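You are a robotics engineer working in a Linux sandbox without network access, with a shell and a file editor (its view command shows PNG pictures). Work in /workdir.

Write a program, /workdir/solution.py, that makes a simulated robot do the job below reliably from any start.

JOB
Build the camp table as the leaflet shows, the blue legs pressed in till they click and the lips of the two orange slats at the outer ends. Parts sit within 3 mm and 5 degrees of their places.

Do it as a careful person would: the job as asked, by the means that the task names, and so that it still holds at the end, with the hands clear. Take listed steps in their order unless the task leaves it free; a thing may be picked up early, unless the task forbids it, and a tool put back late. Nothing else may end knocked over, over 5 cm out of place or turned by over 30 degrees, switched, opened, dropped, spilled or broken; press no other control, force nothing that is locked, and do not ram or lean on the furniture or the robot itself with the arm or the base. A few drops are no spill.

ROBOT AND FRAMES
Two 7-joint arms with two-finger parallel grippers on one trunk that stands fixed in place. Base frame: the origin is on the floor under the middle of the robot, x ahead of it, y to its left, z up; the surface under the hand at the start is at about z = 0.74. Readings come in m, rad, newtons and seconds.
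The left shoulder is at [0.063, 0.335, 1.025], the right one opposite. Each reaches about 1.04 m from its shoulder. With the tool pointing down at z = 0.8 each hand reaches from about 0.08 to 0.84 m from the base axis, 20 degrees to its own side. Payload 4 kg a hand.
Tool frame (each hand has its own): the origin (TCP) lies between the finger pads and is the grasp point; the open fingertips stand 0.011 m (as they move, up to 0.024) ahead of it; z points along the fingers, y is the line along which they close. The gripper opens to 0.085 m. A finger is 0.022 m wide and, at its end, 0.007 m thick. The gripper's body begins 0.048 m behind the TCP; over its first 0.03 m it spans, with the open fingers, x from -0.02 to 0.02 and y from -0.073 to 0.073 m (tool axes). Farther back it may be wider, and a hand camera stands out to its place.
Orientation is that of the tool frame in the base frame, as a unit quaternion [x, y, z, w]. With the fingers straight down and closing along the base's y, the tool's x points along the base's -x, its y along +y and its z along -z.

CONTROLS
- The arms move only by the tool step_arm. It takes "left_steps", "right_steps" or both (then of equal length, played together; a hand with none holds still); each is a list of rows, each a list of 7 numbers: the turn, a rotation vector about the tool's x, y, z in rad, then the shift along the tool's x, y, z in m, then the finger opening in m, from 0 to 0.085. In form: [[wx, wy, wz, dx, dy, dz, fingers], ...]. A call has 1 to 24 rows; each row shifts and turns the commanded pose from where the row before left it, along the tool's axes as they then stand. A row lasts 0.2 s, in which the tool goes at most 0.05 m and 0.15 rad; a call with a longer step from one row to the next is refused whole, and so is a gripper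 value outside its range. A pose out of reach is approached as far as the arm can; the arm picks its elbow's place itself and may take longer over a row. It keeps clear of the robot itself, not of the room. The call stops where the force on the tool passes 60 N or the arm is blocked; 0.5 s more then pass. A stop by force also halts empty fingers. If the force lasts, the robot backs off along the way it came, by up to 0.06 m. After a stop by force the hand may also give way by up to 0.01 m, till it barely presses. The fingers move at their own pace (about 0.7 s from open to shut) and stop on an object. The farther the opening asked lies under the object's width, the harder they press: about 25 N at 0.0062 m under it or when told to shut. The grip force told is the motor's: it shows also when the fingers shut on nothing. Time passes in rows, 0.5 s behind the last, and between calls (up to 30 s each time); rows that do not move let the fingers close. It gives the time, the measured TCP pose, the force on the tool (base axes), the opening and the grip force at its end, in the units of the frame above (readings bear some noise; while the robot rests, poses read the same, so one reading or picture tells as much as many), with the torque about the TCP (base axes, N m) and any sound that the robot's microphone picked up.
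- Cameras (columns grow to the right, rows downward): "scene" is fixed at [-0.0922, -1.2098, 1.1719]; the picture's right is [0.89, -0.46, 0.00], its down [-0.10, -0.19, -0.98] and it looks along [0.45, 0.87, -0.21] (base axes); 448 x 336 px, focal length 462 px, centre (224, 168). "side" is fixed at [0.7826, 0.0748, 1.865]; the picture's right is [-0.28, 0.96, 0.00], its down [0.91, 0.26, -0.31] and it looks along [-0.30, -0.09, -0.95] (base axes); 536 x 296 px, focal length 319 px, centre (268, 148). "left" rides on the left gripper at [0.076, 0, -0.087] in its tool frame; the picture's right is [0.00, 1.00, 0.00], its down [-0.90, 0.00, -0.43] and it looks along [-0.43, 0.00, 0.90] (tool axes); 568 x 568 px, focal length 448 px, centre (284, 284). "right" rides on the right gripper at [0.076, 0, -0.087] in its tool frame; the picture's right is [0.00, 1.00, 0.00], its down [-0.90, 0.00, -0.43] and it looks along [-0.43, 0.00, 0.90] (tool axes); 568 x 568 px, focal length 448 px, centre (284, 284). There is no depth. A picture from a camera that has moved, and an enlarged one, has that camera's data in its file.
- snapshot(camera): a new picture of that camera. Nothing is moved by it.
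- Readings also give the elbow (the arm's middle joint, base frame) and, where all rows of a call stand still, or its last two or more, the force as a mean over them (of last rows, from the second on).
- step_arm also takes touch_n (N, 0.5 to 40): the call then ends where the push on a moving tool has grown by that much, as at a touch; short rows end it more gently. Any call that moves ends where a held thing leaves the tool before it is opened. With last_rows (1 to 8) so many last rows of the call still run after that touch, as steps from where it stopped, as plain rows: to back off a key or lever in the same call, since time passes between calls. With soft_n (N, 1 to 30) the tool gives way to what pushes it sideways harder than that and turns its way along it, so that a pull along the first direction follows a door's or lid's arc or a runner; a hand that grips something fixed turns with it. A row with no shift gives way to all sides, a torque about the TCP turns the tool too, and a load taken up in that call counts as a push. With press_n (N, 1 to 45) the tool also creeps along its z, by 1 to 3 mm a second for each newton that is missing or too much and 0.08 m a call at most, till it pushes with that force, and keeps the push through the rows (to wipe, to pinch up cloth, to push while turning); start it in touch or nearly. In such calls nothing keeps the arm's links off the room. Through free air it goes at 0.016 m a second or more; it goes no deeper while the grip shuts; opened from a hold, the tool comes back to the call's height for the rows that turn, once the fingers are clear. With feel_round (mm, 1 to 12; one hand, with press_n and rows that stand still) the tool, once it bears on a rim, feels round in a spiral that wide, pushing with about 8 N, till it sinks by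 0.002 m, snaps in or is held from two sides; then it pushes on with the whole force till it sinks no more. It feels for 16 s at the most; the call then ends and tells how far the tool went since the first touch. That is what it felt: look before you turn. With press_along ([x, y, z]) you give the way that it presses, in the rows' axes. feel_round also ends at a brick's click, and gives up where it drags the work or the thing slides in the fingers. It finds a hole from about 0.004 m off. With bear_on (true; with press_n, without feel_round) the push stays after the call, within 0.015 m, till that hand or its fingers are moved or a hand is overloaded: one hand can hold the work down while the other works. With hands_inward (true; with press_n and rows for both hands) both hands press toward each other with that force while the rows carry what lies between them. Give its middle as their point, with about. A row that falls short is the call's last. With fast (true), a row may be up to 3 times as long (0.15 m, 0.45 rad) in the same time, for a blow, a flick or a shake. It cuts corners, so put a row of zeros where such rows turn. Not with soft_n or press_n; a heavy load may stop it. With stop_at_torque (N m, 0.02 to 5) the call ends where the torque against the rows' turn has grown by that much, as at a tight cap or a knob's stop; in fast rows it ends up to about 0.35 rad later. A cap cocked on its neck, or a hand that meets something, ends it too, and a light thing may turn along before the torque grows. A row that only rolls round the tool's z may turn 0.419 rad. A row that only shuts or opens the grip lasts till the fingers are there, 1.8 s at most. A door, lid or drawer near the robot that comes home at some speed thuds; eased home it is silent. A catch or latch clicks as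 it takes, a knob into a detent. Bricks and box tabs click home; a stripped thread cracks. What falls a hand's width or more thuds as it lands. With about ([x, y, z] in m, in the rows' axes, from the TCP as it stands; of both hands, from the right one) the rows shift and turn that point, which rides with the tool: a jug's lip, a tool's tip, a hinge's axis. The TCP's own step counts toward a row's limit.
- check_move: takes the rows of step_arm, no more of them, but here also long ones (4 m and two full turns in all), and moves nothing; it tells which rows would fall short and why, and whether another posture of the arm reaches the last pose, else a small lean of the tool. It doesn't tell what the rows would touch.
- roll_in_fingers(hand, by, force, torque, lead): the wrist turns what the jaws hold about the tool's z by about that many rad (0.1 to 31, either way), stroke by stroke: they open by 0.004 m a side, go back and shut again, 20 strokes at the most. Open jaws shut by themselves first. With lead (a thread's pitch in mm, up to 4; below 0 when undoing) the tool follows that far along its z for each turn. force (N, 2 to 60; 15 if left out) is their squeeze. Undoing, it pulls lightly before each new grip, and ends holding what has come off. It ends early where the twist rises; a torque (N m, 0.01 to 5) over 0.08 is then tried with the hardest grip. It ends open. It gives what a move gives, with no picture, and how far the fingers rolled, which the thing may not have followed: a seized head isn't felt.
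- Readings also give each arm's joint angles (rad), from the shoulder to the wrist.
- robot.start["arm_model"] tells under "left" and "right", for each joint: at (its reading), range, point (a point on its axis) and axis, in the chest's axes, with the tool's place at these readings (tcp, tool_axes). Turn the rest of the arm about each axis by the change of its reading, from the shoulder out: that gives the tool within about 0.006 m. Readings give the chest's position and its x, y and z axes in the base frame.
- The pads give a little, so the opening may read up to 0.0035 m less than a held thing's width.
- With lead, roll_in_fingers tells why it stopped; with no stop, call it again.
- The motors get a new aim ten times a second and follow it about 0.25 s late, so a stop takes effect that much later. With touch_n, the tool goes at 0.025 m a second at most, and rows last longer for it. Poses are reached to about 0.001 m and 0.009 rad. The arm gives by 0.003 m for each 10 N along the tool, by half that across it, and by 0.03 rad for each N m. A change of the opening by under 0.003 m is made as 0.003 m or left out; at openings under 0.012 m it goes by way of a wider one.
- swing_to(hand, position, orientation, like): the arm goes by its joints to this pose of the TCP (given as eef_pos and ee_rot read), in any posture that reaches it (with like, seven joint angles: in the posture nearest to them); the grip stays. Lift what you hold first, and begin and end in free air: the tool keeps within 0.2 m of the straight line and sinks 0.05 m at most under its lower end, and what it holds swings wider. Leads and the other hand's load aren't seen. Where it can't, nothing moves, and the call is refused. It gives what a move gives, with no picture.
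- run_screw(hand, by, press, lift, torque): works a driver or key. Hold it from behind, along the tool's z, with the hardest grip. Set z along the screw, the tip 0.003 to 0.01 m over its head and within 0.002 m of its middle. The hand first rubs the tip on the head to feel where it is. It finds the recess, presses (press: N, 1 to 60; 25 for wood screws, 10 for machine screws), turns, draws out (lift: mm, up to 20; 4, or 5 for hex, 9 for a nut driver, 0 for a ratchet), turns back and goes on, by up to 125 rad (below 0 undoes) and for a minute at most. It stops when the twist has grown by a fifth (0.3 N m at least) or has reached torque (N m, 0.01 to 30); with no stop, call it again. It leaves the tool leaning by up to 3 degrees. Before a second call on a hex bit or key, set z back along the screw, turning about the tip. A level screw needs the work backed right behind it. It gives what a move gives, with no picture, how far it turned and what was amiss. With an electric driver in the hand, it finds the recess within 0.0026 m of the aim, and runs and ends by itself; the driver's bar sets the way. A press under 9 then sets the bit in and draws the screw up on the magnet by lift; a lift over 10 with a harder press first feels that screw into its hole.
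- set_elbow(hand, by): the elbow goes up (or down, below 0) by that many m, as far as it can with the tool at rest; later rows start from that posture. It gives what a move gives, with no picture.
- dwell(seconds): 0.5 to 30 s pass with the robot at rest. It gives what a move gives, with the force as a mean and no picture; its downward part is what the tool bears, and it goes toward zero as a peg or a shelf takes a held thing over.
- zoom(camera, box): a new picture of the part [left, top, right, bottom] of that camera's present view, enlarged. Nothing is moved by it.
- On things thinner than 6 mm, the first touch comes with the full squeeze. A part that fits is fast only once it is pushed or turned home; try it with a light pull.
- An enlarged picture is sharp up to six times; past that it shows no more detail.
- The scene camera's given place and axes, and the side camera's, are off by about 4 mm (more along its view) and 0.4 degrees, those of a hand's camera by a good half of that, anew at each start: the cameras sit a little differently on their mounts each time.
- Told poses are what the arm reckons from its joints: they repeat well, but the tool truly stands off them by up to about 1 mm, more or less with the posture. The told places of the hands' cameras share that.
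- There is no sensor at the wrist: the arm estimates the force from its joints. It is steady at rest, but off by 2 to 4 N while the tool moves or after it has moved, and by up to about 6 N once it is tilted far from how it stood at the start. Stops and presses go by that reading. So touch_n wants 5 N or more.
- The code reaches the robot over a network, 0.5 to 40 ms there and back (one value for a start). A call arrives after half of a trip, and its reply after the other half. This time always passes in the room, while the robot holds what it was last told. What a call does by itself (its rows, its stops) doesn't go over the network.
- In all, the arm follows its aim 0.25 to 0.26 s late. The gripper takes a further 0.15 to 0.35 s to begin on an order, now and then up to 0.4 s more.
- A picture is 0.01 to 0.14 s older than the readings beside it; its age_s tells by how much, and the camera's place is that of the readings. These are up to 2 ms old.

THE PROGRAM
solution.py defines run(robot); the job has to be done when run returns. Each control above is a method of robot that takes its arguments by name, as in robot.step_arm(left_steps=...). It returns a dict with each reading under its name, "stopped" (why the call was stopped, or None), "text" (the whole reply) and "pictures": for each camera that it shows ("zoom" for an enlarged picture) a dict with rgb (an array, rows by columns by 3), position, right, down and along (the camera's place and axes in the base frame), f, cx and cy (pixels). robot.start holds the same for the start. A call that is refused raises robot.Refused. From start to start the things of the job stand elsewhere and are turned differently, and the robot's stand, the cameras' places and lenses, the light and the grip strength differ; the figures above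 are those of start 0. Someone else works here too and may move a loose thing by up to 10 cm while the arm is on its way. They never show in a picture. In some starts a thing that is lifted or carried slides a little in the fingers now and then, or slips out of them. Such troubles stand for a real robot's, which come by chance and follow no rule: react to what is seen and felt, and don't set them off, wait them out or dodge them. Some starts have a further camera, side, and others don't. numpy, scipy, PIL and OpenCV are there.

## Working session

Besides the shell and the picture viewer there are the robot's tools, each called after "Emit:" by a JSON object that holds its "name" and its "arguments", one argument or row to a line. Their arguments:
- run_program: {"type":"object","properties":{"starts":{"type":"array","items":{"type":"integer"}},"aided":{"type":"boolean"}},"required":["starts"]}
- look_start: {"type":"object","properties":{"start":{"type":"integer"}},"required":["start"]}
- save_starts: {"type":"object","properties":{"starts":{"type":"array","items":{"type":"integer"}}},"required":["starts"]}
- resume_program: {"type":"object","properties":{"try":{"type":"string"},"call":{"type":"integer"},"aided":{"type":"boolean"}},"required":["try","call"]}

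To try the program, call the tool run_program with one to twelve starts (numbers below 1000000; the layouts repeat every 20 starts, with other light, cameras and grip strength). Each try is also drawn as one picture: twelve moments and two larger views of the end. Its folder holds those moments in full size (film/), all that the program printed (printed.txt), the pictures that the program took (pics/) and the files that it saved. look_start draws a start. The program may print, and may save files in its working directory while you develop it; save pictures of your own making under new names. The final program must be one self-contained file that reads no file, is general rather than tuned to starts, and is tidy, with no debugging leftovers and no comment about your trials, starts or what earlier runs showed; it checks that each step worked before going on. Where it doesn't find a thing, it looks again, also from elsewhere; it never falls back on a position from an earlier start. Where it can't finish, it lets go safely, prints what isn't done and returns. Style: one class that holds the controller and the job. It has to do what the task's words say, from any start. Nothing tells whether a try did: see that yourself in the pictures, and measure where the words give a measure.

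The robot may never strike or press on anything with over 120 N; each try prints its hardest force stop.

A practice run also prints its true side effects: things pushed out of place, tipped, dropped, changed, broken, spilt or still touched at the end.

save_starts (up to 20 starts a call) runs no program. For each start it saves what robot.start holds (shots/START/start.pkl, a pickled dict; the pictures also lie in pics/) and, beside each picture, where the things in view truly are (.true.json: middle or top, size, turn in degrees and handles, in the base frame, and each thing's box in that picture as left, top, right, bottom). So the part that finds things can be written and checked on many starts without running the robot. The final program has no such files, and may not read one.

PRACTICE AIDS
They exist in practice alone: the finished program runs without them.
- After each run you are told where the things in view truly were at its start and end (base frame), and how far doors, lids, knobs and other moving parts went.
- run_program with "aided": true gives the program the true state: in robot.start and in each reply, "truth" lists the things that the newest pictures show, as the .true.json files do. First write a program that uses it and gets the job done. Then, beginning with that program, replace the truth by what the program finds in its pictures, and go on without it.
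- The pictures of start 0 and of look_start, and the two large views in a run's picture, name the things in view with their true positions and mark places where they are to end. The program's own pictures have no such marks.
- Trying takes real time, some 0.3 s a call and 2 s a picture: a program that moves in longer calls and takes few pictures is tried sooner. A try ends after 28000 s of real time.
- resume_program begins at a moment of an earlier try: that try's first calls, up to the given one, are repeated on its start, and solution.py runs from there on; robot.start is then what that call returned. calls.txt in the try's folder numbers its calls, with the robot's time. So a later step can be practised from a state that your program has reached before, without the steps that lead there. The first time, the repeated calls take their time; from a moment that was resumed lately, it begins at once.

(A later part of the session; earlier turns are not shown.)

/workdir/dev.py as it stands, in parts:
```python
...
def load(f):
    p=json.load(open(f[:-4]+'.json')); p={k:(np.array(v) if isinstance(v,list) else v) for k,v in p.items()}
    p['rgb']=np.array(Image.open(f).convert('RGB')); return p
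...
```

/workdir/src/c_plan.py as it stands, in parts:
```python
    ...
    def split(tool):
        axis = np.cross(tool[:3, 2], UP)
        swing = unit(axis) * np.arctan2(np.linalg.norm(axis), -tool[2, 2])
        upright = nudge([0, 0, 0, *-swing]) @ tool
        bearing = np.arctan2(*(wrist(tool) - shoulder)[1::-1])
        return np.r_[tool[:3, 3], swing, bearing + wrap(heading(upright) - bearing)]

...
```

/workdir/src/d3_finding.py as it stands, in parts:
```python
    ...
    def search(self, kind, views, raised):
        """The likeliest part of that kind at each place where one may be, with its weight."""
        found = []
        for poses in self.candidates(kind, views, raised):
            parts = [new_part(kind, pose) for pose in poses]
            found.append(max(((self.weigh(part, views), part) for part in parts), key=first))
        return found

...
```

Emit:
{"name": "run_program", "arguments": {
  "starts": [196,198,199,200,201,202,203,217,204,205,207,208]
}}

```text
start 196: the program ran to its end; ended at 793 s after 671 calls; force stops 0; side effects: none; picture: runs/033_start196/film.png
truly, at the start (base frame, m): table spine middle [0.488, 0.072, 0.767], turned 16.0 degrees; black table skid middle [0.698, 0.441, 0.767], turned -13.0 degrees; pegged table rail middle [0.664, 0.086, 0.77], turned -90.0 degrees; black table skid middle [0.73, -0.314, 0.767], turned -162.0 degrees; pegged table rail middle [0.714, 0.086, 0.77], turned -90.0 degrees; bamboo slat middle [0.529, 0.491, 0.769], turned -90.0 degrees; bamboo slat middle [0.529, 0.423, 0.769], turned -90.0 degrees; bamboo slat middle [0.529, 0.355, 0.769], turned -90.0 degrees; bamboo slat middle [0.529, -0.095, 0.769], turned -90.0 degrees; bamboo slat middle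 [0.529, -0.163, 0.769], turned -90.0 degrees; orange edge slat middle [0.529, 0.287, 0.773], turned -90.0 degrees; orange edge slat middle [0.529, -0.231, 0.773], turned -90.0 degrees; blue table leg middle [0.444, -0.304, 0.813], turned -90.0 degrees; blue table leg middle [0.499, -0.304, 0.813], turned -90.0 degrees; blue table leg middle [0.554, -0.304, 0.813], turned -90.0 degrees; blue table leg middle [0.609, -0.304, 0.813], turned -90.0 degrees
truly, at the end (base frame, m): table spine middle [0.501, 0.096, 0.767], turned 90.0 degrees; black table skid middle [0.5, 0.201, 0.767], turned -90.0 degrees; pegged table rail middle [0.431, 0.096, 0.854], turned -90.0 degrees; black table skid middle [0.501, -0.009, 0.767], turned -90.0 degrees; pegged table rail middle [0.571, 0.096, 0.854], turned -90.0 degrees; bamboo slat middle [0.501, 0.012, 0.863], turned -90.0 degrees; bamboo slat middle [0.501, 0.18, 0.863], turned -90.0 degrees; bamboo slat middle [0.501, 0.137, 0.863], turned -90.0 degrees; bamboo slat middle [0.501, 0.095, 0.863], turned -90.0 degrees; bamboo slat middle [0.501, 0.054, 0.863], turned -90.0 degrees; orange edge slat middle [0.501, 0.222, 0.868], turned 90.0 degrees; orange edge slat middle [0.502, -0.03, 0.868], turned -90.0 degrees; blue table leg middle [0.431, -0.009, 0.808], turned -59.0 degrees; blue table leg middle [0.571, -0.009, 0.808], turned -60.0 degrees; blue table leg middle [0.43, 0.201, 0.808], turned -30.0 degrees; blue table leg middle [0.57, 0.201, 0.808], turned -31.0 degrees
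the table is built

start 198: the program ran to its end; ended at 782 s after 654 calls; force stops 0; side effects: none; picture: runs/033_start198/film.png
truly, at the start (base frame, m): table spine middle [0.587, -0.041, 0.767], turned 64.0 degrees; black table skid middle [0.688, 0.316, 0.767], turned -5.0 degrees; pegged table rail middle [0.414, -0.033, 0.77], turned -113.0 degrees; black table skid middle [0.769, -0.384, 0.761], turned -112.0 degrees; pegged table rail middle [0.699, -0.046, 0.77], turned -90.0 degrees; bamboo slat middle [0.51, 0.358, 0.769], turned -90.0 degrees; bamboo slat middle [0.511, 0.29, 0.769], turned -90.0 degrees; bamboo slat middle [0.511, 0.222, 0.769], turned -90.0 degrees; bamboo slat middle [0.515, -0.228, 0.769], turned -90.0 degrees; bamboo slat middle [0.516, -0.296, 0.769], turned -90.0 degrees; orange edge slat middle [0.512, 0.154, 0.773], turned -90.0 degrees; orange edge slat middle [0.517, -0.364, 0.773], turned -90.0 degrees; blue table leg middle [0.432, -0.438, 0.813], turned -90.0 degrees; blue table leg middle [0.487, -0.437, 0.813], turned -90.0 degrees; blue table leg middle [0.542, -0.437, 0.813], turned -90.0 degrees; blue table leg middle [0.597, -0.436, 0.813], turned -90.0 degrees
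truly, at the end (base frame, m): table spine middle [0.583, -0.032, 0.767], turned 91.0 degrees; black table skid middle [0.582, 0.073, 0.767], turned -89.0 degrees; pegged table rail middle [0.513, -0.034, 0.854], turned -89.0 degrees; black table skid middle [0.584, -0.138, 0.767], turned -89.0 degrees; pegged table rail middle [0.653, -0.031, 0.854], turned -90.0 degrees; bamboo slat middle [0.584, -0.117, 0.863], turned 91.0 degrees; bamboo slat middle [0.582, 0.052, 0.863], turned -89.0 degrees; bamboo slat middle [0.583, 0.01, 0.863], turned -89.0 degrees; bamboo slat middle [0.583, -0.033, 0.863], turned -89.0 degrees; bamboo slat middle [0.584, -0.074, 0.863], turned -89.0 degrees; orange edge slat middle [0.582, 0.094, 0.868], turned 92.0 degrees; orange edge slat middle [0.583, -0.158, 0.868], turned -88.0 degrees; blue table leg middle [0.514, -0.139, 0.808], turned -28.0 degrees; blue table leg middle [0.654, -0.136, 0.808], turned -59.0 degrees; blue table leg middle [0.512, 0.072, 0.808], turned -58.0 degrees; leg holder middle [0.515, -0.436, 0.769], turned -89.0 degrees
the table is built

start 199: the program ran to its end; ended at 774 s after 651 calls; force stops 0; side effects: none; picture: runs/033_start199/film.png
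truly, at the start (base frame, m): table spine middle [0.279, 0.106, 0.767], turned 116.0 degrees; black table skid middle [0.618, 0.445, 0.752], turned -170.0 degrees; pegged table rail middle [0.492, -0.122, 0.77], turned -91.0 degrees; black table skid middle [0.524, -0.357, 0.767], turned 151.0 degrees; pegged table rail middle [0.548, 0.133, 0.77], turned -96.0 degrees; bamboo slat middle [0.355, 0.484, 0.769], turned -90.0 degrees; bamboo slat middle [0.355, 0.416, 0.769], turned -90.0 degrees; bamboo slat middle [0.356, 0.348, 0.769], turned -90.0 degrees; bamboo slat middle [0.356, -0.102, 0.769], turned -90.0 degrees; bamboo slat middle [0.357, -0.17, 0.769], turned -90.0 degrees; orange edge slat middle [0.356, 0.28, 0.773], turned -90.0 degrees; orange edge slat middle [0.357, -0.238, 0.773], turned -90.0 degrees; blue table leg middle [0.272, -0.311, 0.813], turned -90.0 degrees; blue table leg middle [0.327, -0.311, 0.813], turned -90.0 degrees; blue table leg middle [0.382, -0.311, 0.813], turned -90.0 degrees; blue table leg middle [0.437, -0.311, 0.813], turned -90.0 degrees
truly, at the end (base frame, m): table spine middle [0.361, 0.087, 0.767], turned 90.0 degrees; black table skid middle [0.362, -0.018, 0.767], turned 90.0 degrees; pegged table rail middle [0.431, 0.087, 0.854], turned -90.0 degrees; black table skid middle [0.36, 0.192, 0.767], turned 90.0 degrees; pegged table rail middle [0.291, 0.087, 0.854], turned -90.0 degrees; bamboo slat middle [0.361, 0.003, 0.863], turned -90.0 degrees; bamboo slat middle [0.361, 0.171, 0.863], turned -90.0 degrees; bamboo slat middle [0.361, 0.129, 0.863], turned -90.0 degrees; bamboo slat middle [0.36, 0.087, 0.863], turned -90.0 degrees; bamboo slat middle [0.361, 0.045, 0.863], turned -90.0 degrees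; orange edge slat middle [0.361, 0.213, 0.868], turned 90.0 degrees; orange edge slat middle [0.361, -0.039, 0.868], turned -90.0 degrees; blue table leg middle [0.292, -0.018, 0.808], turned -29.0 degrees; blue table leg middle [0.29, 0.192, 0.808], turned -29.0 degrees; blue table leg middle [0.43, 0.192, 0.808], turned -30.0 degrees; green hiking shorts middle [0.479, -0.593, 0.773], its own corners (two of the hem, then the upper outer ends) [[0.431, -0.583, 0.741], [0.437, -0.7, 0.741], [0.546, -0.714, 0.745], [0.572, -0.565, 0.743]], the middle of its top edge [0.5, -0.669, 0.741], 19% lying open
the table is built

start 200: the program ran to its end; ended at 793 s after 650 calls; force stops 0; side effects: none; picture: runs/033_start200/film.png
truly, at the start (base frame, m): table spine middle [0.408, 0.043, 0.767], turned -36.0 degrees; black table skid middle [0.699, 0.263, 0.76], turned -78.0 degrees; pegged table rail middle [0.561, -0.023, 0.77], turned -94.0 degrees; black table skid middle [0.641, -0.294, 0.764], turned 48.0 degrees; pegged table rail middle [0.618, -0.018, 0.77], turned -88.0 degrees; bamboo slat middle [0.418, 0.395, 0.769], turned -90.0 degrees; bamboo slat middle [0.418, 0.327, 0.769], turned -90.0 degrees; bamboo slat middle [0.418, 0.259, 0.769], turned -90.0 degrees; bamboo slat middle [0.418, -0.191, 0.769], turned -90.0 degrees; bamboo slat middle [0.418, -0.259, 0.769], turned -90.0 degrees; orange edge slat middle [0.418, 0.191, 0.773], turned -90.0 degrees; orange edge slat middle [0.418, -0.327, 0.773], turned -90.0 degrees; blue table leg middle [0.333, -0.4, 0.813], turned -90.0 degrees; blue table leg middle [0.388, -0.4, 0.813], turned -90.0 degrees; blue table leg middle [0.443, -0.4, 0.813], turned -90.0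 degrees; blue table leg middle [0.498, -0.4, 0.813], turned -90.0 degrees
truly, at the end (base frame, m): table spine middle [0.421, 0.0, 0.767], turned -90.0 degrees; black table skid middle [0.421, -0.105, 0.767], turned -91.0 degrees; pegged table rail middle [0.351, 0.001, 0.854], turned -90.0 degrees; black table skid middle [0.421, 0.105, 0.767], turned 89.0 degrees; pegged table rail middle [0.491, -0.001, 0.854], turned -90.0 degrees; bamboo slat middle [0.421, -0.083, 0.863], turned -91.0 degrees; bamboo slat middle [0.421, 0.085, 0.863], turned -91.0 degrees; bamboo slat middle [0.422, 0.042, 0.863], turned -91.0 degrees; bamboo slat middle [0.421, 0.0, 0.863], turned -91.0 degrees; bamboo slat middle [0.421, -0.042, 0.863], turned -91.0 degrees; orange edge slat middle [0.422, 0.126, 0.868], turned 89.0 degrees; orange edge slat middle [0.421, -0.126, 0.868], turned -91.0 degrees; blue table leg middle [0.351, -0.104, 0.808], turned -60.0 degrees; blue table leg middle [0.491, -0.106, 0.808], turned -62.0 degrees; blue table leg middle [0.351, 0.106, 0.808], turned -30.0 degrees; blue table leg middle [0.491, 0.105, 0.808], turned -30.0 degrees
the table is built

start 201: the program ran to its end; ended at 876 s after 710 calls; force stops 0; side effects: none; picture: runs/033_start201/film.png
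truly, at the start (base frame, m): table spine middle [0.542, -0.038, 0.767], turned -47.0 degrees; black table skid middle [0.768, 0.396, 0.767], turned 87.0 degrees; pegged table rail middle [0.699, 0.006, 0.77], turned -90.0 degrees; black table skid middle [0.804, -0.368, 0.762], turned -100.0 degrees; pegged table rail middle [0.749, 0.006, 0.77], turned -90.0 degrees; bamboo slat middle [0.566, 0.412, 0.769], turned -90.0 degrees; bamboo slat middle [0.566, 0.344, 0.769], turned -90.0 degrees; bamboo slat middle [0.566, 0.276, 0.769], turned -90.0 degrees; bamboo slat middle [0.563, -0.174, 0.769], turned -90.0 degrees; bamboo slat middle [0.562, -0.242, 0.769], turned -90.0 degrees; orange edge slat middle [0.565, 0.208, 0.773], turned -90.0 degrees; orange edge slat middle [0.562, -0.31, 0.773], turned -90.0 degrees; blue table leg middle [0.477, -0.383, 0.813], turned -90.0 degrees; blue table leg middle [0.532, -0.383, 0.813], turned -90.0 degrees; blue table leg middle [0.587, -0.383, 0.813], turned -90.0 degrees; blue table leg middle [0.642, -0.384, 0.813], turned -90.0 degrees
truly, at the end (base frame, m): table spine middle [0.537, 0.017, 0.767], turned -91.0 degrees; black table skid middle [0.54, 0.122, 0.767], turned 89.0 degrees; pegged table rail middle [0.468, 0.019, 0.854], turned 89.0 degrees; black table skid middle [0.535, -0.088, 0.767], turned -92.0 degrees; pegged table rail middle [0.607, 0.016, 0.854], turned -91.0 degrees; bamboo slat middle [0.535, -0.067, 0.863], turned -91.0 degrees; bamboo slat middle [0.539, 0.102, 0.863], turned -92.0 degrees; bamboo slat middle [0.538, 0.059, 0.863], turned -92.0 degrees; bamboo slat middle [0.537, 0.017, 0.863], turned -91.0 degrees; bamboo slat middle [0.536, -0.025, 0.863], turned -91.0 degrees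; orange edge slat middle [0.54, 0.143, 0.868], turned 89.0 degrees; orange edge slat middle [0.535, -0.109, 0.868], turned -92.0 degrees; blue table leg middle [0.465, -0.086, 0.808], turned -62.0 degrees; blue table leg middle [0.47, 0.124, 0.808], turned -43.0 degrees; blue table leg middle [0.605, -0.09, 0.808], turned -62.0 degrees; blue table leg middle [0.61, 0.121, 0.808], turned -62.0 degrees
setback: the rail is no longer where it was
the table is built

start 202: the program ran to its end; ended at 804 s after 650 calls; force stops 0; side effects: none; picture: runs/033_start202/film.png
truly, at the start (base frame, m): table spine middle [0.429, -0.078, 0.767], turned 176.0 degrees; black table skid middle [0.683, 0.315, 0.752], turned 3.0 degrees; pegged table rail middle [0.586, 0.014, 0.77], turned -90.0 degrees; black table skid middle [0.694, -0.32, 0.752], turned -179.0 degrees; pegged table rail middle [0.636, 0.014, 0.77], turned -90.0 degrees; bamboo slat middle [0.449, 0.418, 0.769], turned -90.0 degrees; bamboo slat middle [0.449, 0.35, 0.769], turned -90.0 degrees; bamboo slat middle [0.45, 0.282, 0.769], turned -90.0 degrees; bamboo slat middle [0.452, -0.168, 0.769], turned -90.0 degrees; bamboo slat middle [0.453, -0.236, 0.769], turned -90.0 degrees; orange edge slat middle [0.45, 0.214, 0.773], turned -90.0 degrees; orange edge slat middle [0.453, -0.304, 0.773], turned -90.0 degrees; blue table leg middle [0.369, -0.378, 0.813], turned -90.0 degrees; blue table leg middle [0.424, -0.377, 0.813], turned -90.0 degrees; blue table leg middle [0.479, -0.377, 0.813], turned -90.0 degrees; blue table leg middle [0.534, -0.377, 0.813], turned -90.0 degrees
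truly, at the end (base frame, m): table spine middle [0.452, 0.024, 0.767], turned -90.0 degrees; black table skid middle [0.451, 0.129, 0.767], turned 90.0 degrees; pegged table rail middle [0.382, 0.023, 0.854], turned -90.0 degrees; black table skid middle [0.452, -0.082, 0.767], turned -90.0 degrees; pegged table rail middle [0.521, 0.024, 0.854], turned -90.0 degrees; bamboo slat middle [0.452, -0.061, 0.863], turned -90.0 degrees; bamboo slat middle [0.451, 0.107, 0.863], turned -89.0 degrees; bamboo slat middle [0.452, 0.065, 0.863], turned -90.0 degrees; bamboo slat middle [0.452, 0.023, 0.863], turned -90.0 degrees; bamboo slat middle [0.452, -0.018, 0.863], turned -90.0 degrees; orange edge slat middle [0.451, 0.149, 0.868], turned 91.0 degrees; orange edge slat middle [0.452, -0.103, 0.868], turned -90.0 degrees; blue table leg middle [0.382, -0.083, 0.808], turned -59.0 degrees; blue table leg middle [0.522, -0.082, 0.808], turned -60.0 degrees; blue table leg middle [0.381, 0.128, 0.808], turned -29.0 degrees; blue table leg middle [0.521, 0.129, 0.808], turned -13.0 degrees
the table is built

start 203: the program ran to its end; ended at 907 s after 720 calls; force stops 0; side effects: none; picture: runs/033_start203/film.png
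truly, at the start (base frame, m): table spine middle [0.534, 0.044, 0.767], turned 35.0 degrees; black table skid middle [0.823, 0.437, 0.761], turned -101.0 degrees; pegged table rail middle [0.695, 0.099, 0.77], turned -91.0 degrees; black table skid middle [0.83, -0.196, 0.76], turned -120.0 degrees; pegged table rail middle [0.787, 0.038, 0.749], turned 91.0 degrees; bamboo slat middle [0.565, 0.506, 0.769], turned -91.0 degrees; bamboo slat middle [0.564, 0.438, 0.769], turned -91.0 degrees; bamboo slat middle [0.563, 0.37, 0.769], turned -91.0 degrees; bamboo slat middle [0.558, -0.08, 0.769], turned -91.0 degrees; bamboo slat middle [0.557, -0.148, 0.769], turned -91.0 degrees; orange edge slat middle [0.563, 0.302, 0.773], turned -91.0 degrees; orange edge slat middle [0.556, -0.216, 0.773], turned -91.0 degrees; blue table leg middle [0.47, -0.288, 0.813], turned -91.0 degrees; blue table leg middle [0.525, -0.289, 0.813], turned -91.0 degrees; blue table leg middle [0.58, -0.289, 0.813], turned -91.0 degrees; blue table leg middle [0.635, -0.29, 0.813], turned -91.0 degrees
truly, at the end (base frame, m): table spine middle [0.534, 0.11, 0.767], turned 91.0 degrees; black table skid middle [0.532, 0.215, 0.767], turned 90.0 degrees; pegged table rail middle [0.464, 0.11, 0.854], turned -90.0 degrees; black table skid middle [0.535, 0.005, 0.767], turned -90.0 degrees; pegged table rail middle [0.603, 0.11, 0.854], turned 91.0 degrees; bamboo slat middle [0.533, 0.026, 0.863], turned -90.0 degrees; bamboo slat middle [0.532, 0.194, 0.863], turned -90.0 degrees; bamboo slat middle [0.533, 0.152, 0.863], turned -90.0 degrees; bamboo slat middle [0.533, 0.11, 0.863], turned -90.0 degrees; bamboo slat middle [0.534, 0.069, 0.863], turned -90.0 degrees; orange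 edge slat middle [0.533, 0.237, 0.868], turned 90.0 degrees; orange edge slat middle [0.534, -0.015, 0.868], turned -90.0 degrees; blue table leg middle [0.602, 0.216, 0.808], turned -60.0 degrees; blue table leg middle [0.465, 0.005, 0.808], turned -61.0 degrees; blue table leg middle [0.462, 0.215, 0.808], turned -31.0 degrees; slat rest middle [0.564, 0.404, 0.759], turned -91.0 degrees
the table is built

start 217: the program ran to its end; ended at 755 s after 643 calls; force stops 0; side effects: none; picture: runs/033_start217/film.png
truly, at the start (base frame, m): table spine middle [0.464, 0.017, 0.767], turned -105.0 degrees; black table skid middle [0.705, 0.412, 0.752], turned 170.0 degrees; pegged table rail middle [0.603, 0.04, 0.77], turned -90.0 degrees; black table skid middle [0.688, -0.274, 0.765], turned 79.0 degrees; pegged table rail middle [0.658, -0.004, 0.77], turned 88.0 degrees; bamboo slat middle [0.468, 0.445, 0.769], turned -90.0 degrees; bamboo slat middle [0.468, 0.377, 0.769], turned -90.0 degrees; bamboo slat middle [0.468, 0.309, 0.769], turned -90.0 degrees; bamboo slat middle [0.468, -0.141, 0.769], turned -90.0 degrees; bamboo slat middle [0.468, -0.209, 0.769], turned -90.0 degrees; orange edge slat middle [0.468, 0.241, 0.773], turned -90.0 degrees; orange edge slat middle [0.468, -0.277, 0.773], turned -90.0 degrees; blue table leg middle [0.383, -0.35, 0.813], turned -90.0 degrees; blue table leg middle [0.438, -0.35, 0.813], turned -90.0 degrees; blue table leg middle [0.493, -0.35, 0.813], turned -90.0 degrees; blue table leg middle [0.548, -0.35, 0.813], turned -90.0 degrees
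truly, at the end (base frame, m): table spine middle [0.451, 0.05, 0.767], turned -91.0 degrees; black table skid middle [0.451, -0.055, 0.767], turned 90.0 degrees; pegged table rail middle [0.382, 0.051, 0.854], turned -91.0 degrees; black table skid middle [0.453, 0.156, 0.767], turned 89.0 degrees; pegged table rail middle [0.522, 0.05, 0.854], turned 89.0 degrees; bamboo slat middle [0.451, -0.034, 0.863], turned -90.0 degrees; bamboo slat middle [0.452, 0.135, 0.863], turned -91.0 degrees; bamboo slat middle [0.452, 0.092, 0.863], turned -90.0 degrees; bamboo slat middle [0.452, 0.05, 0.863], turned -90.0 degrees; bamboo slat middle [0.451, 0.008, 0.863], turned -90.0 degrees; orange edge slat middle [0.454, 0.177, 0.868], turned 90.0 degrees; orange edge slat middle [0.45, -0.075, 0.868], turned -90.0 degrees; blue table leg middle [0.381, -0.055, 0.808], turned -60.0 degrees; blue table leg middle [0.523, 0.155, 0.808], turned -30.0 degrees; blue table leg middle [0.521, -0.055, 0.808], turned -60.0 degrees; blue table leg middle [0.383, 0.156, 0.808], turned -30.0 degrees
the table is built

start 204: the program ran to its end; ended at 770 s after 653 calls; force stops 0; side effects: none; picture: runs/033_start204/film.png
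truly, at the start (base frame, m): table spine middle [0.487, -0.141, 0.767], turned -160.0 degrees; black table skid middle [0.722, 0.339, 0.767], turned -102.0 degrees; pegged table rail middle [0.66, -0.072, 0.77], turned -90.0 degrees; black table skid middle [0.753, -0.461, 0.763], turned -54.0 degrees; pegged table rail middle [0.71, -0.072, 0.77], turned -90.0 degrees; bamboo slat middle [0.527, 0.334, 0.769], turned -90.0 degrees; bamboo slat middle [0.526, 0.266, 0.769], turned -90.0 degrees; bamboo slat middle [0.526, 0.198, 0.769], turned -90.0 degrees; bamboo slat middle [0.525, -0.252, 0.769], turned -90.0 degrees; bamboo slat middle [0.525, -0.32, 0.769], turned -90.0 degrees; orange edge slat middle [0.526, 0.13, 0.773], turned -90.0 degrees; orange edge slat middle [0.524, -0.388, 0.773], turned -90.0 degrees; blue table leg middle [0.439, -0.461, 0.813], turned -90.0 degrees; blue table leg middle [0.494, -0.461, 0.813], turned -90.0 degrees; blue table leg middle [0.549, -0.461, 0.813], turned -90.0 degrees; blue table leg middle [0.604, -0.462, 0.813], turned -90.0 degrees
truly, at the end (base frame, m): table spine middle [0.503, -0.061, 0.767], turned -90.0 degrees; black table skid middle [0.503, 0.044, 0.767], turned -90.0 degrees; pegged table rail middle [0.433, -0.061, 0.854], turned -90.0 degrees; black table skid middle [0.503, -0.166, 0.767], turned 91.0 degrees; pegged table rail middle [0.573, -0.06, 0.854], turned 90.0 degrees; bamboo slat middle [0.503, -0.144, 0.863], turned -89.0 degrees; bamboo slat middle [0.504, 0.023, 0.863], turned -90.0 degrees; bamboo slat middle [0.503, -0.018, 0.863], turned -89.0 degrees; bamboo slat middle [0.503, -0.061, 0.863], turned -89.0 degrees; bamboo slat middle [0.503, -0.103, 0.863], turned -89.0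 degrees; orange edge slat middle [0.503, 0.065, 0.868], turned 91.0 degrees; orange edge slat middle [0.503, -0.187, 0.868], turned -89.0 degrees; blue table leg middle [0.573, 0.045, 0.808], turned -30.0 degrees; blue table leg middle [0.573, -0.166, 0.808], turned -30.0 degrees; blue table leg middle [0.433, -0.167, 0.808], turned -60.0 degrees; blue table leg middle [0.433, 0.044, 0.808], turned -30.0 degrees
the table is built

start 205: the program ran to its end; ended at 909 s after 726 calls; force stops 0; side effects: none; picture: runs/033_start205/film.png
truly, at the start (base frame, m): table spine middle [0.443, 0.098, 0.767], turned -122.0 degrees; black table skid middle [0.686, 0.357, 0.765], turned 112.0 degrees; pegged table rail middle [0.603, 0.09, 0.77], turned -90.0 degrees; black table skid middle [0.72, -0.241, 0.752], turned 15.0 degrees; pegged table rail middle [0.653, 0.09, 0.77], turned -90.0 degrees; bamboo slat middle [0.468, 0.495, 0.769], turned -90.0 degrees; bamboo slat middle [0.468, 0.427, 0.769], turned -90.0 degrees; bamboo slat middle [0.468, 0.359, 0.769], turned -90.0 degrees; bamboo slat middle [0.468, -0.091, 0.769], turned -90.0 degrees; bamboo slat middle [0.468, -0.159, 0.769], turned -90.0 degrees; orange edge slat middle [0.468, 0.291, 0.773], turned -90.0 degrees; orange edge slat middle [0.468, -0.227, 0.773], turned -90.0 degrees; blue table leg middle [0.383, -0.3, 0.813], turned -90.0 degrees; blue table leg middle [0.438, -0.3, 0.813], turned -90.0 degrees; blue table leg middle [0.493, -0.3, 0.813], turned -90.0 degrees; blue table leg middle [0.548, -0.3, 0.813], turned -90.0 degrees
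truly, at the end (base frame, m): table spine middle [0.45, 0.101, 0.767], turned -90.0 degrees; black table skid middle [0.45, 0.206, 0.767], turned 90.0 degrees; pegged table rail middle [0.38, 0.1, 0.854], turned -90.0 degrees; black table skid middle [0.45, -0.004, 0.767], turned 90.0 degrees; pegged table rail middle [0.52, 0.101, 0.854], turned -90.0 degrees; bamboo slat middle [0.451, 0.017, 0.863], turned -90.0 degrees; bamboo slat middle [0.451, 0.185, 0.863], turned -90.0 degrees; bamboo slat middle [0.45, 0.142, 0.863], turned -90.0 degrees; bamboo slat middle [0.45, 0.1, 0.863], turned -90.0 degrees; bamboo slat middle [0.45, 0.059, 0.863], turned -90.0 degrees; orange edge slat middle [0.451, 0.226, 0.868], turned 91.0 degrees; orange edge slat middle [0.45, -0.026, 0.868], turned -90.0 degrees; blue table leg middle [0.38, -0.005, 0.808], turned -29.0 degrees; blue table leg middle [0.38, 0.206, 0.808], turned -29.0 degrees; blue table leg middle [0.52, 0.206, 0.808], turned -61.0 degrees; slat rest middle [0.468, 0.393, 0.759], turned -90.0 degrees
setback: the bamboo left the right hand
setback: the orange left the right hand
the table is built

start 207: the program ran to its end; ended at 754 s after 625 calls; force stops 0; side effects: none; picture: runs/033_start207/film.png
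truly, at the start (base frame, m): table spine middle [0.354, -0.017, 0.767], turned 142.0 degrees; black table skid middle [0.606, 0.424, 0.767], turned 162.0 degrees; pegged table rail middle [0.543, 0.019, 0.77], turned -92.0 degrees; black table skid middle [0.646, -0.264, 0.762], turned 84.0 degrees; pegged table rail middle [0.593, 0.018, 0.77], turned -92.0 degrees; bamboo slat middle [0.42, 0.428, 0.769], turned -92.0 degrees; bamboo slat middle [0.418, 0.36, 0.769], turned -92.0 degrees; bamboo slat middle [0.416, 0.292, 0.769], turned -92.0 degrees; bamboo slat middle [0.403, -0.158, 0.769], turned -92.0 degrees; bamboo slat middle [0.401, -0.226, 0.769], turned -92.0 degrees; orange edge slat middle [0.414, 0.224, 0.773], turned -92.0 degrees; orange edge slat middle [0.399, -0.294, 0.773], turned -92.0 degrees; blue table leg middle [0.312, -0.364, 0.813], turned -92.0 degrees; blue table leg middle [0.367, -0.366, 0.813], turned -92.0 degrees; blue table leg middle [0.422, -0.367, 0.813], turned -92.0 degrees; blue table leg middle [0.477, -0.369, 0.813], turned -92.0 degrees
truly, at the end (base frame, m): table spine middle [0.412, 0.031, 0.767], turned 88.0 degrees; black table skid middle [0.409, -0.074, 0.767], turned 88.0 degrees; pegged table rail middle [0.342, 0.034, 0.854], turned -92.0 degrees; black table skid middle [0.415, 0.136, 0.767], turned 88.0 degrees; pegged table rail middle [0.483, 0.029, 0.854], turned -92.0 degrees; bamboo slat middle [0.41, -0.053, 0.863], turned -92.0 degrees; bamboo slat middle [0.415, 0.116, 0.863], turned -92.0 degrees; bamboo slat middle [0.413, 0.073, 0.863], turned -92.0 degrees; bamboo slat middle [0.413, 0.031, 0.863], turned -92.0 degrees; bamboo slat middle [0.412, -0.011, 0.863], turned -92.0 degrees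; orange edge slat middle [0.416, 0.157, 0.868], turned 88.0 degrees; orange edge slat middle [0.408, -0.095, 0.868], turned -92.0 degrees; blue table leg middle [0.339, -0.071, 0.808], turned -33.0 degrees; blue table leg middle [0.479, -0.076, 0.808], turned -64.0 degrees; blue table leg middle [0.345, 0.138, 0.808], turned -33.0 degrees; leg holder middle [0.394, -0.367, 0.769], turned -92.0 degrees
the table is built

start 208: the program ran to its end; ended at 980 s after 784 calls; force stops 0; side effects: none; picture: runs/033_start208/film.png
truly, at the start (base frame, m): table spine middle [0.359, -0.017, 0.767], turned -92.0 degrees; black table skid middle [0.541, 0.327, 0.767], turned -28.0 degrees; pegged table rail middle [0.504, -0.057, 0.77], turned -90.0 degrees; black table skid middle [0.607, -0.412, 0.763], turned -95.0 degrees; pegged table rail middle [0.539, -0.045, 0.77], turned 89.0 degrees; bamboo slat middle [0.366, 0.347, 0.769], turned -90.0 degrees; bamboo slat middle [0.366, 0.279, 0.769], turned -90.0 degrees; bamboo slat middle [0.367, 0.211, 0.769], turned -90.0 degrees; bamboo slat middle [0.37, -0.239, 0.769], turned -90.0 degrees; bamboo slat middle [0.37, -0.307, 0.769], turned -90.0 degrees; orange edge slat middle [0.367, 0.143, 0.773], turned -90.0 degrees; orange edge slat middle [0.371, -0.375, 0.773], turned -90.0 degrees; blue table leg middle [0.286, -0.448, 0.813], turned -90.0 degrees; blue table leg middle [0.341, -0.448, 0.813], turned -90.0 degrees; blue table leg middle [0.396, -0.448, 0.813], turned -90.0 degrees; blue table leg middle [0.451, -0.447, 0.813], turned -90.0 degrees
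truly, at the end (base frame, m): table spine middle [0.371, -0.051, 0.767], turned -90.0 degrees; black table skid middle [0.37, 0.054, 0.767], turned -89.0 degrees; pegged table rail middle [0.44, -0.05, 0.854], turned -90.0 degrees; black table skid middle [0.371, -0.156, 0.767], turned -89.0 degrees; pegged table rail middle [0.301, -0.052, 0.854], turned 90.0 degrees; bamboo slat middle [0.371, -0.134, 0.863], turned -89.0 degrees; bamboo slat middle [0.37, 0.033, 0.863], turned -89.0 degrees; bamboo slat middle [0.37, -0.009, 0.863], turned -89.0 degrees; bamboo slat middle [0.371, -0.051, 0.863], turned -89.0 degrees; bamboo slat middle [0.371, -0.092, 0.863], turned -89.0 degrees; orange edge slat middle [0.37, 0.075, 0.868], turned 91.0 degrees; orange edge slat middle [0.372, -0.177, 0.868], turned -89.0 degrees; blue table leg middle [0.301, -0.157, 0.808], turned -28.0 degrees; blue table leg middle [0.441, -0.155, 0.808], turned -28.0 degrees; blue table leg middle [0.44, 0.056, 0.808], turned 5.0 degrees; blue table leg middle [0.3, 0.053, 0.808], turned 2.0 degrees
setback: the skid is no longer where it was
setback: the bamboo left the right hand
setback: the bamboo left the right hand
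setback: the bamboo left the left hand
the table is built
```

```bash
cd /workdir && ls runs/033_start198 runs/033_start198/film && ls runs/033_start198/pics | tail -8 && tail -12 runs/033_start198/calls.txt | cut -c1-200 && for s in 196 198 199 200 201 202 203 217 204 205 207 208; do echo $s $(grep -ciE "snap|click" runs/033_start$s/calls.txt) $(grep -c snapshot runs/033_start$s/calls.txt); done
```

```text
runs/033_start198:
calls.txt
film
film.png
pics
printed.txt
solution.py

runs/033_start198/film:
00_0s.png
01_30s.png
02_92s.png
03_117s.png
04_146s.png
05_206s.png
06_254s.png
07_348s.png
08_432s.png
09_533s.png
10_732s.png
11_782s.png
692_right.json
692_right.png
695_right.json
695_right.png
699_right.json
699_right.png
702_right.json
702_right.png
643 768.0 s dwell
644 768.0 s snapshot
645 769.3 s step_arm
646 770.4 s dwell
647 770.4 s snapshot
648 771.9 s step_arm
649 772.9 s dwell
650 772.9 s snapshot
651 774.3 s step_arm
652 775.3 s dwell
653 775.3 s snapshot
654 781.7 s step_arm
196 139 139
198 135 135
199 138 138
200 132 132
201 150 150
202 133 133
203 148 148
217 135 135
204 136 136
205 155 155
207 131 131
208 172 172
```

View /workdir/runs/033_start198/film.png

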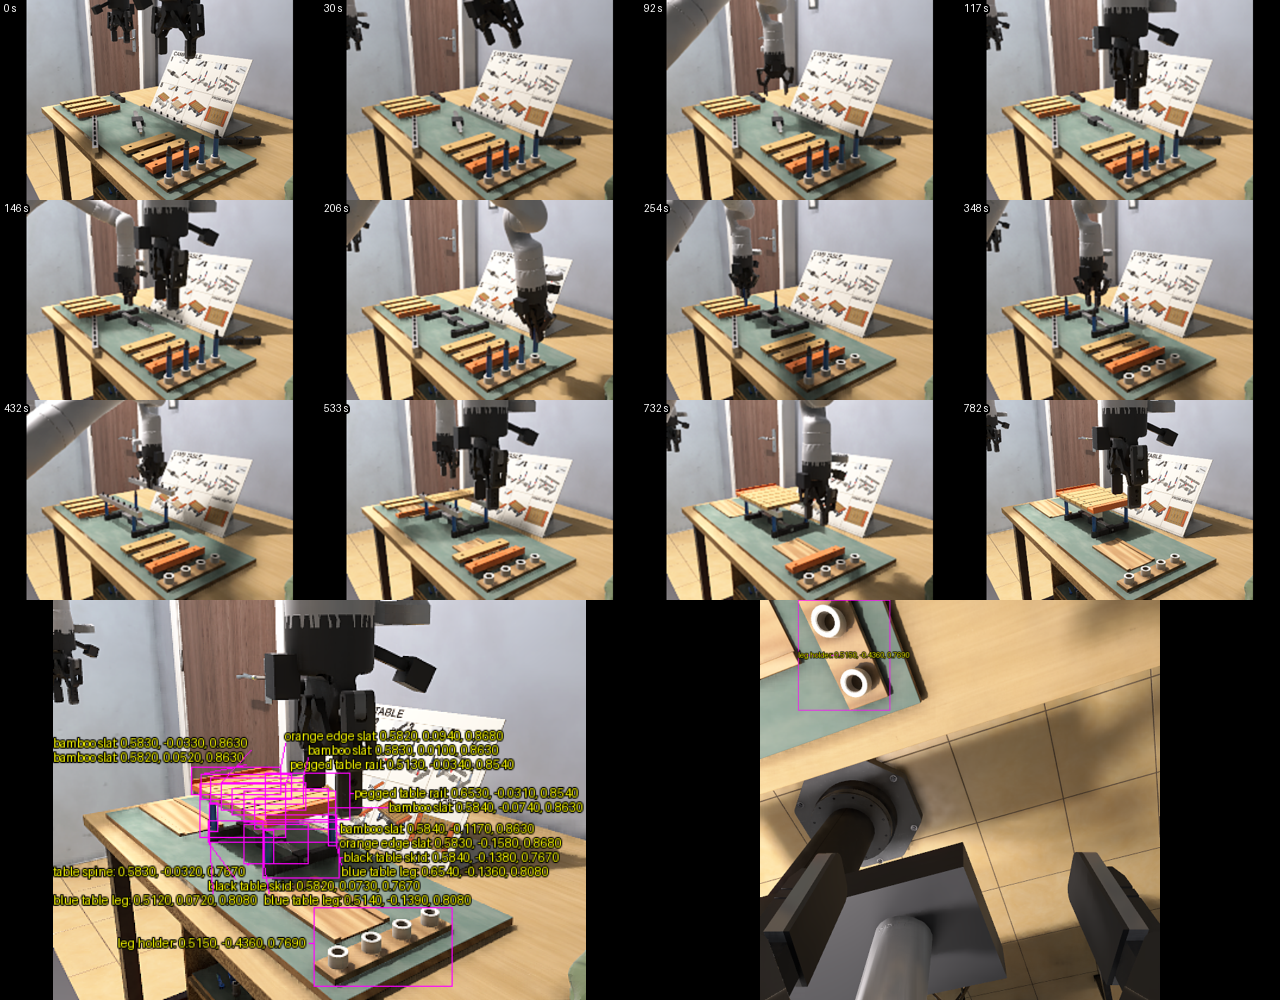

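```bash
cd /workdir && python - <<'E'
import glob,json,re,numpy as np,cv2
missing={198:(0.652,0.074),199:(0.432,-0.018),203:(0.605,0.005),205:(0.520,-0.004),207:(0.485,0.133)}
tiles=[]
for s,(x,y) in missing.items():
    d=f'runs/033_start{s}'
    files=sorted(glob.glob(d+'/pics/*.json'),key=lambda f:int(re.search(r'/(\d+)_',f.split('pics')[1]).group(1)))
    cand=[]
    for f in files:
        if not re.search('left|right',f.split('/')[-1]): continue
        j=json.load(open(f)); n=int(f.split('/')[-1].split('_')[0])
        cand.append((n,f,j))
    if s==198: print(cand[0][2].keys(), len(cand))
    row=[]
    N=cand[-1][0]
    def px(j,p):
        v=np.array(p)-j['position']; z=v@j['along']
        return j['cx']+j['f']*(v@j['right'])/z, j['cy']+j['f']*(v@j['down'])/z, z
    for lo,hi in ((0.44,0.50),(0.50,0.60),(0.6,0.8),(0.8,1.01)):
        best=None
        for n,f,j in cand:
            if not lo*N<=n<hi*N: continue
            a=px(j,(x,y,0.775)); b=px(j,(x,y,0.835))
            if all(40<q[0]<528 and 30<q[1]<400 and q[2]>0 for q in (a,b)):
                L=np.hypot(a[0]-b[0],a[1]-b[1])
                im=cv2.imread(f[:-5]+'.png'); m=px(j,(x,y,0.80)); c=im[int(m[1]),int(m[0])].astype(float)
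                sc=L+1000*(c[0]>1.25*c[2])
                if not best or sc>best[0]: best=(sc,n,im,m)
        t=np.zeros((200,200,3),np.uint8)
        if best:
            _,n,im,m=best; im=cv2.copyMakeBorder(im,100,100,100,100,0)
            t=im[int(m[1]):int(m[1])+200,int(m[0]):int(m[0])+200].copy()
            cv2.circle(t,(100,100),14,(0,0,255),1); cv2.putText(t,f'{s} #{n}',(3,15),0,.5,(0,255,255),1)
        row.append(t)
    tiles.append(np.vstack(row))
cv2.imwrite('tmp/a.png',np.hstack(tiles))
E
```

```text
dict_keys(['position', 'right', 'down', 'along', 'f', 'cx', 'cy', 'age_s']) 137
```

View /workdir/tmp/a.png

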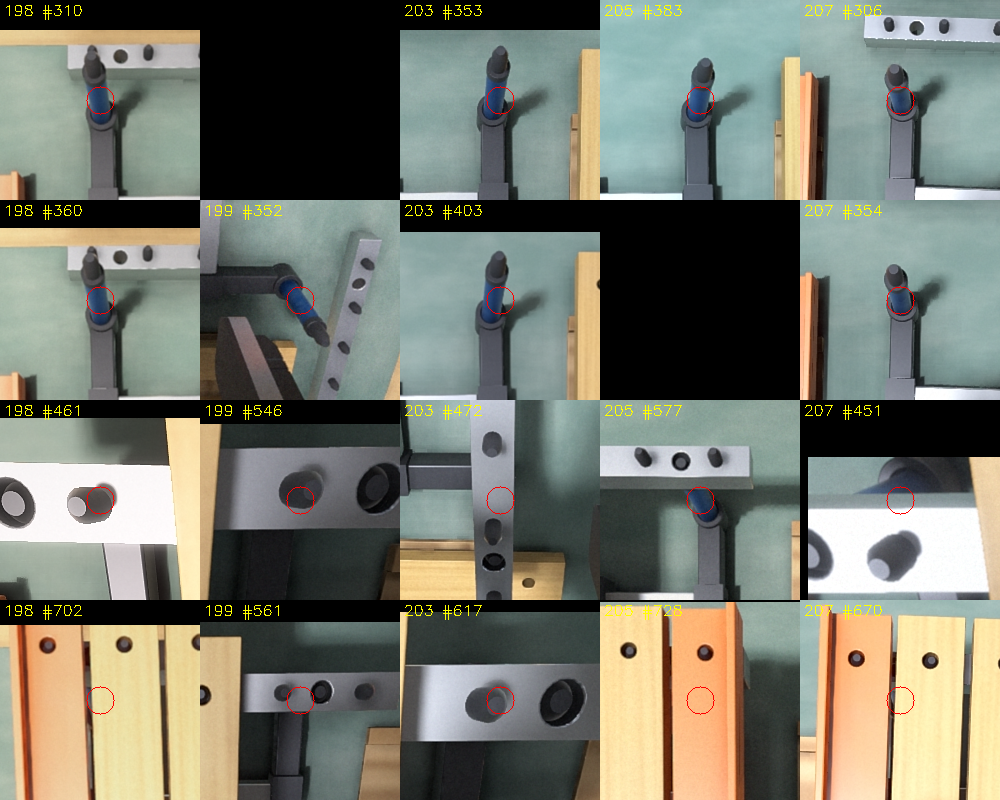

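```bash
cd /workdir && cat > tmp/meas.py <<'E'
import numpy as np
# mm: x y z turn; S spine, K skid, R rail, B bamboo, O orange, L leg
T={
196:"S 501 96 767 90;K 500 201 767 -90;R 431 96 854 -90;K 501 -9 767 -90;R 571 96 854 -90;B 501 12 863 -90;B 501 180 863 -90;B 501 137 863 -90;B 501 95 863 -90;B 501 54 863 -90;O 501 222 868 90;O 502 -30 868 -90;L 431 -9 808;L 571 -9 808;L 430 201 808;L 570 201 808",
198:"S 583 -32 767 91;K 582 73 767 -89;R 513 -34 854 -89;K 584 -138 767 -89;R 653 -31 854 -90;B 584 -117 863 91;B 582 52 863 -89;B 583 10 863 -89;B 583 -33 863 -89;B 584 -74 863 -89;O 582 94 868 92;O 583 -158 868 -88;L 514 -139 808;L 654 -136 808;L 512 72 808",
199:"S 361 87 767 90;K 362 -18 767 90;R 431 87 854 -90;K 360 192 767 90;R 291 87 854 -90;B 361 3 863 -90;B 361 171 863 -90;B 361 129 863 -90;B 360 87 863 -90;B 361 45 863 -90;O 361 213 868 90;O 361 -39 868 -90;L 292 -18 808;L 290 192 808;L 430 192 808",
200:"S 421 0 767 -90;K 421 -105 767 -91;R 351 1 854 -90;K 421 105 767 89;R 491 -1 854 -90;B 421 -83 863 -91;B 421 85 863 -91;B 422 42 863 -91;B 421 0 863 -91;B 421 -42 863 -91;O 422 126 868 89;O 421 -126 868 -91;L 351 -104 808;L 491 -106 808;L 351 106 808;L 491 105 808",
201:"S 537 17 767 -91;K 540 122 767 89;R 468 19 854 89;K 535 -88 767 -92;R 607 16 854 -91;B 535 -67 863 -91;B 539 102 863 -92;B 538 59 863 -92;B 537 17 863 -91;B 536 -25 863 -91;O 540 143 868 89;O 535 -109 868 -92;L 465 -86 808;L 470 124 808;L 605 -90 808;L 610 121 808",
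202:"S 452 24 767 -90;K 451 129 767 90;R 382 23 854 -90;K 452 -82 767 -90;R 521 24 854 -90;B 452 -61 863 -90;B 451 107 863 -89;B 452 65 863 -90;B 452 23 863 -90;B 452 -18 863 -90;O 451 149 868 91;O 452 -103 868 -90;L 382 -83 808;L 522 -82 808;L 381 128 808;L 521 129 808",
203:"S 534 110 767 91;K 532 215 767 90;R 464 110 854 -90;K 535 5 767 -90;R 603 110 854 91;B 533 26 863 -90;B 532 194 863 -90;B 533 152 863 -90;B 533 110 863 -90;B 534 69 863 -90;O 533 237 868 90;O 534 -15 868 -90;L 602 216 808;L 465 5 808;L 462 215 808",
217:"S 451 50 767 -91;K 451 -55 767 90;R 382 51 854 -91;K 453 156 767 89;R 522 50 854 89;B 451 -34 863 -90;B 452 135 863 -91;B 452 92 863 -90;B 452 50 863 -90;B 451 8 863 -90;O 454 177 868 90;O 450 -75 868 -90;L 381 -55 808;L 523 155 808;L 521 -55 808;L 383 156 808",
204:"S 503 -61 767 -90;K 503 44 767 -90;R 433 -61 854 -90;K 503 -166 767 91;R 573 -60 854 90;B 503 -144 863 -89;B 504 23 863 -90;B 503 -18 863 -89;B 503 -61 863 -89;B 503 -103 863 -89;O 503 65 868 91;O 503 -187 868 -89;L 573 45 808;L 573 -166 808;L 433 -167 808;L 433 44 808",
205:"S 450 101 767 -90;K 450 206 767 90;R 380 100 854 -90;K 450 -4 767 90;R 520 101 854 -90;B 451 17 863 -90;B 451 185 863 -90;B 450 142 863 -90;B 450 100 863 -90;B 450 59 863 -90;O 451 226 868 91;O 450 -26 868 -90;L 380 -5 808;L 380 206 808;L 520 206 808",
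207:"S 412 31 767 88;K 409 -74 767 88;R 342 34 854 -92;K 415 136 767 88;R 483 29 854 -92;B 410 -53 863 -92;B 415 116 863 -92;B 413 73 863 -92;B 413 31 863 -92;B 412 -11 863 -92;O 416 157 868 88;O 408 -95 868 -92;L 339 -71 808;L 479 -76 808;L 345 138 808",
208:"S 371 -51 767 -90;K 370 54 767 -89;R 440 -50 854 -90;K 371 -156 767 -89;R 301 -52 854 90;B 371 -134 863 -89;B 370 33 863 -89;B 370 -9 863 -89;B 371 -51 863 -89;B 371 -92 863 -89;O 370 75 868 91;O 372 -177 868 -89;L 301 -157 808;L 441 -155 808;L 440 56 808;L 300 53 808"}
G={'K':[(s*105,0,0) for s in(1,-1)],'R':[(0,s*70,87) for s in(1,-1)],'B':[(42*i,0,96) for i in range(-2,3)],'O':[(s*126,0,101) for s in(1,-1)],'L':[(a*105,b*70,41) for a in(1,-1) for b in(1,-1)]}
for s,t in T.items():
    P=[(x.split()[0],np.array(x.split()[1:],float)) for x in t.split(';')]
    sp=P[0][1]; a=np.radians(sp[3]); R=np.array([[np.cos(a),np.sin(a),0],[-np.sin(a),np.cos(a),0],[0,0,1]])
    e=[min(np.linalg.norm(R@(p[:3]-sp[:3])-g) for g in G[k]) for k,p in P[1:]]
    d=[abs((p[3]-sp[3]+90)%180-90) for k,p in P[1:] if k!='L']
    lips=all(np.sign(p[3])==np.sign(p[1]-sp[1]) for k,p in P if k=='O')
    print(s,'worst %.1f mm, %.0f deg'%(max(e),max(d)),'lips outward',lips)
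E
python tmp/meas.py; cmp solution.py runs/033_start208/solution.py && echo same file; cat runs/033_start*/printed.txt | sort | uniq -c
```

```text
196 worst 1.0 mm, 0 deg lips outward True
198 worst 2.2 mm, 1 deg lips outward True
199 worst 1.0 mm, 0 deg lips outward True
200 worst 1.0 mm, 1 deg lips outward True
201 worst 1.4 mm, 1 deg lips outward True
202 worst 2.0 mm, 1 deg lips outward True
203 worst 2.5 mm, 1 deg lips outward True
217 worst 2.2 mm, 1 deg lips outward True
204 worst 1.0 mm, 1 deg lips outward True
205 worst 1.4 mm, 1 deg lips outward True
207 worst 1.5 mm, 0 deg lips outward True
208 worst 2.2 mm, 1 deg lips outward True
same file
      1 setback: the bamboo left the left hand
      3 setback: the bamboo left the right hand
      1 setback: the orange left the right hand
      1 setback: the rail is no longer where it was
      1 setback: the skid is no longer where it was
     12 the table is built
```

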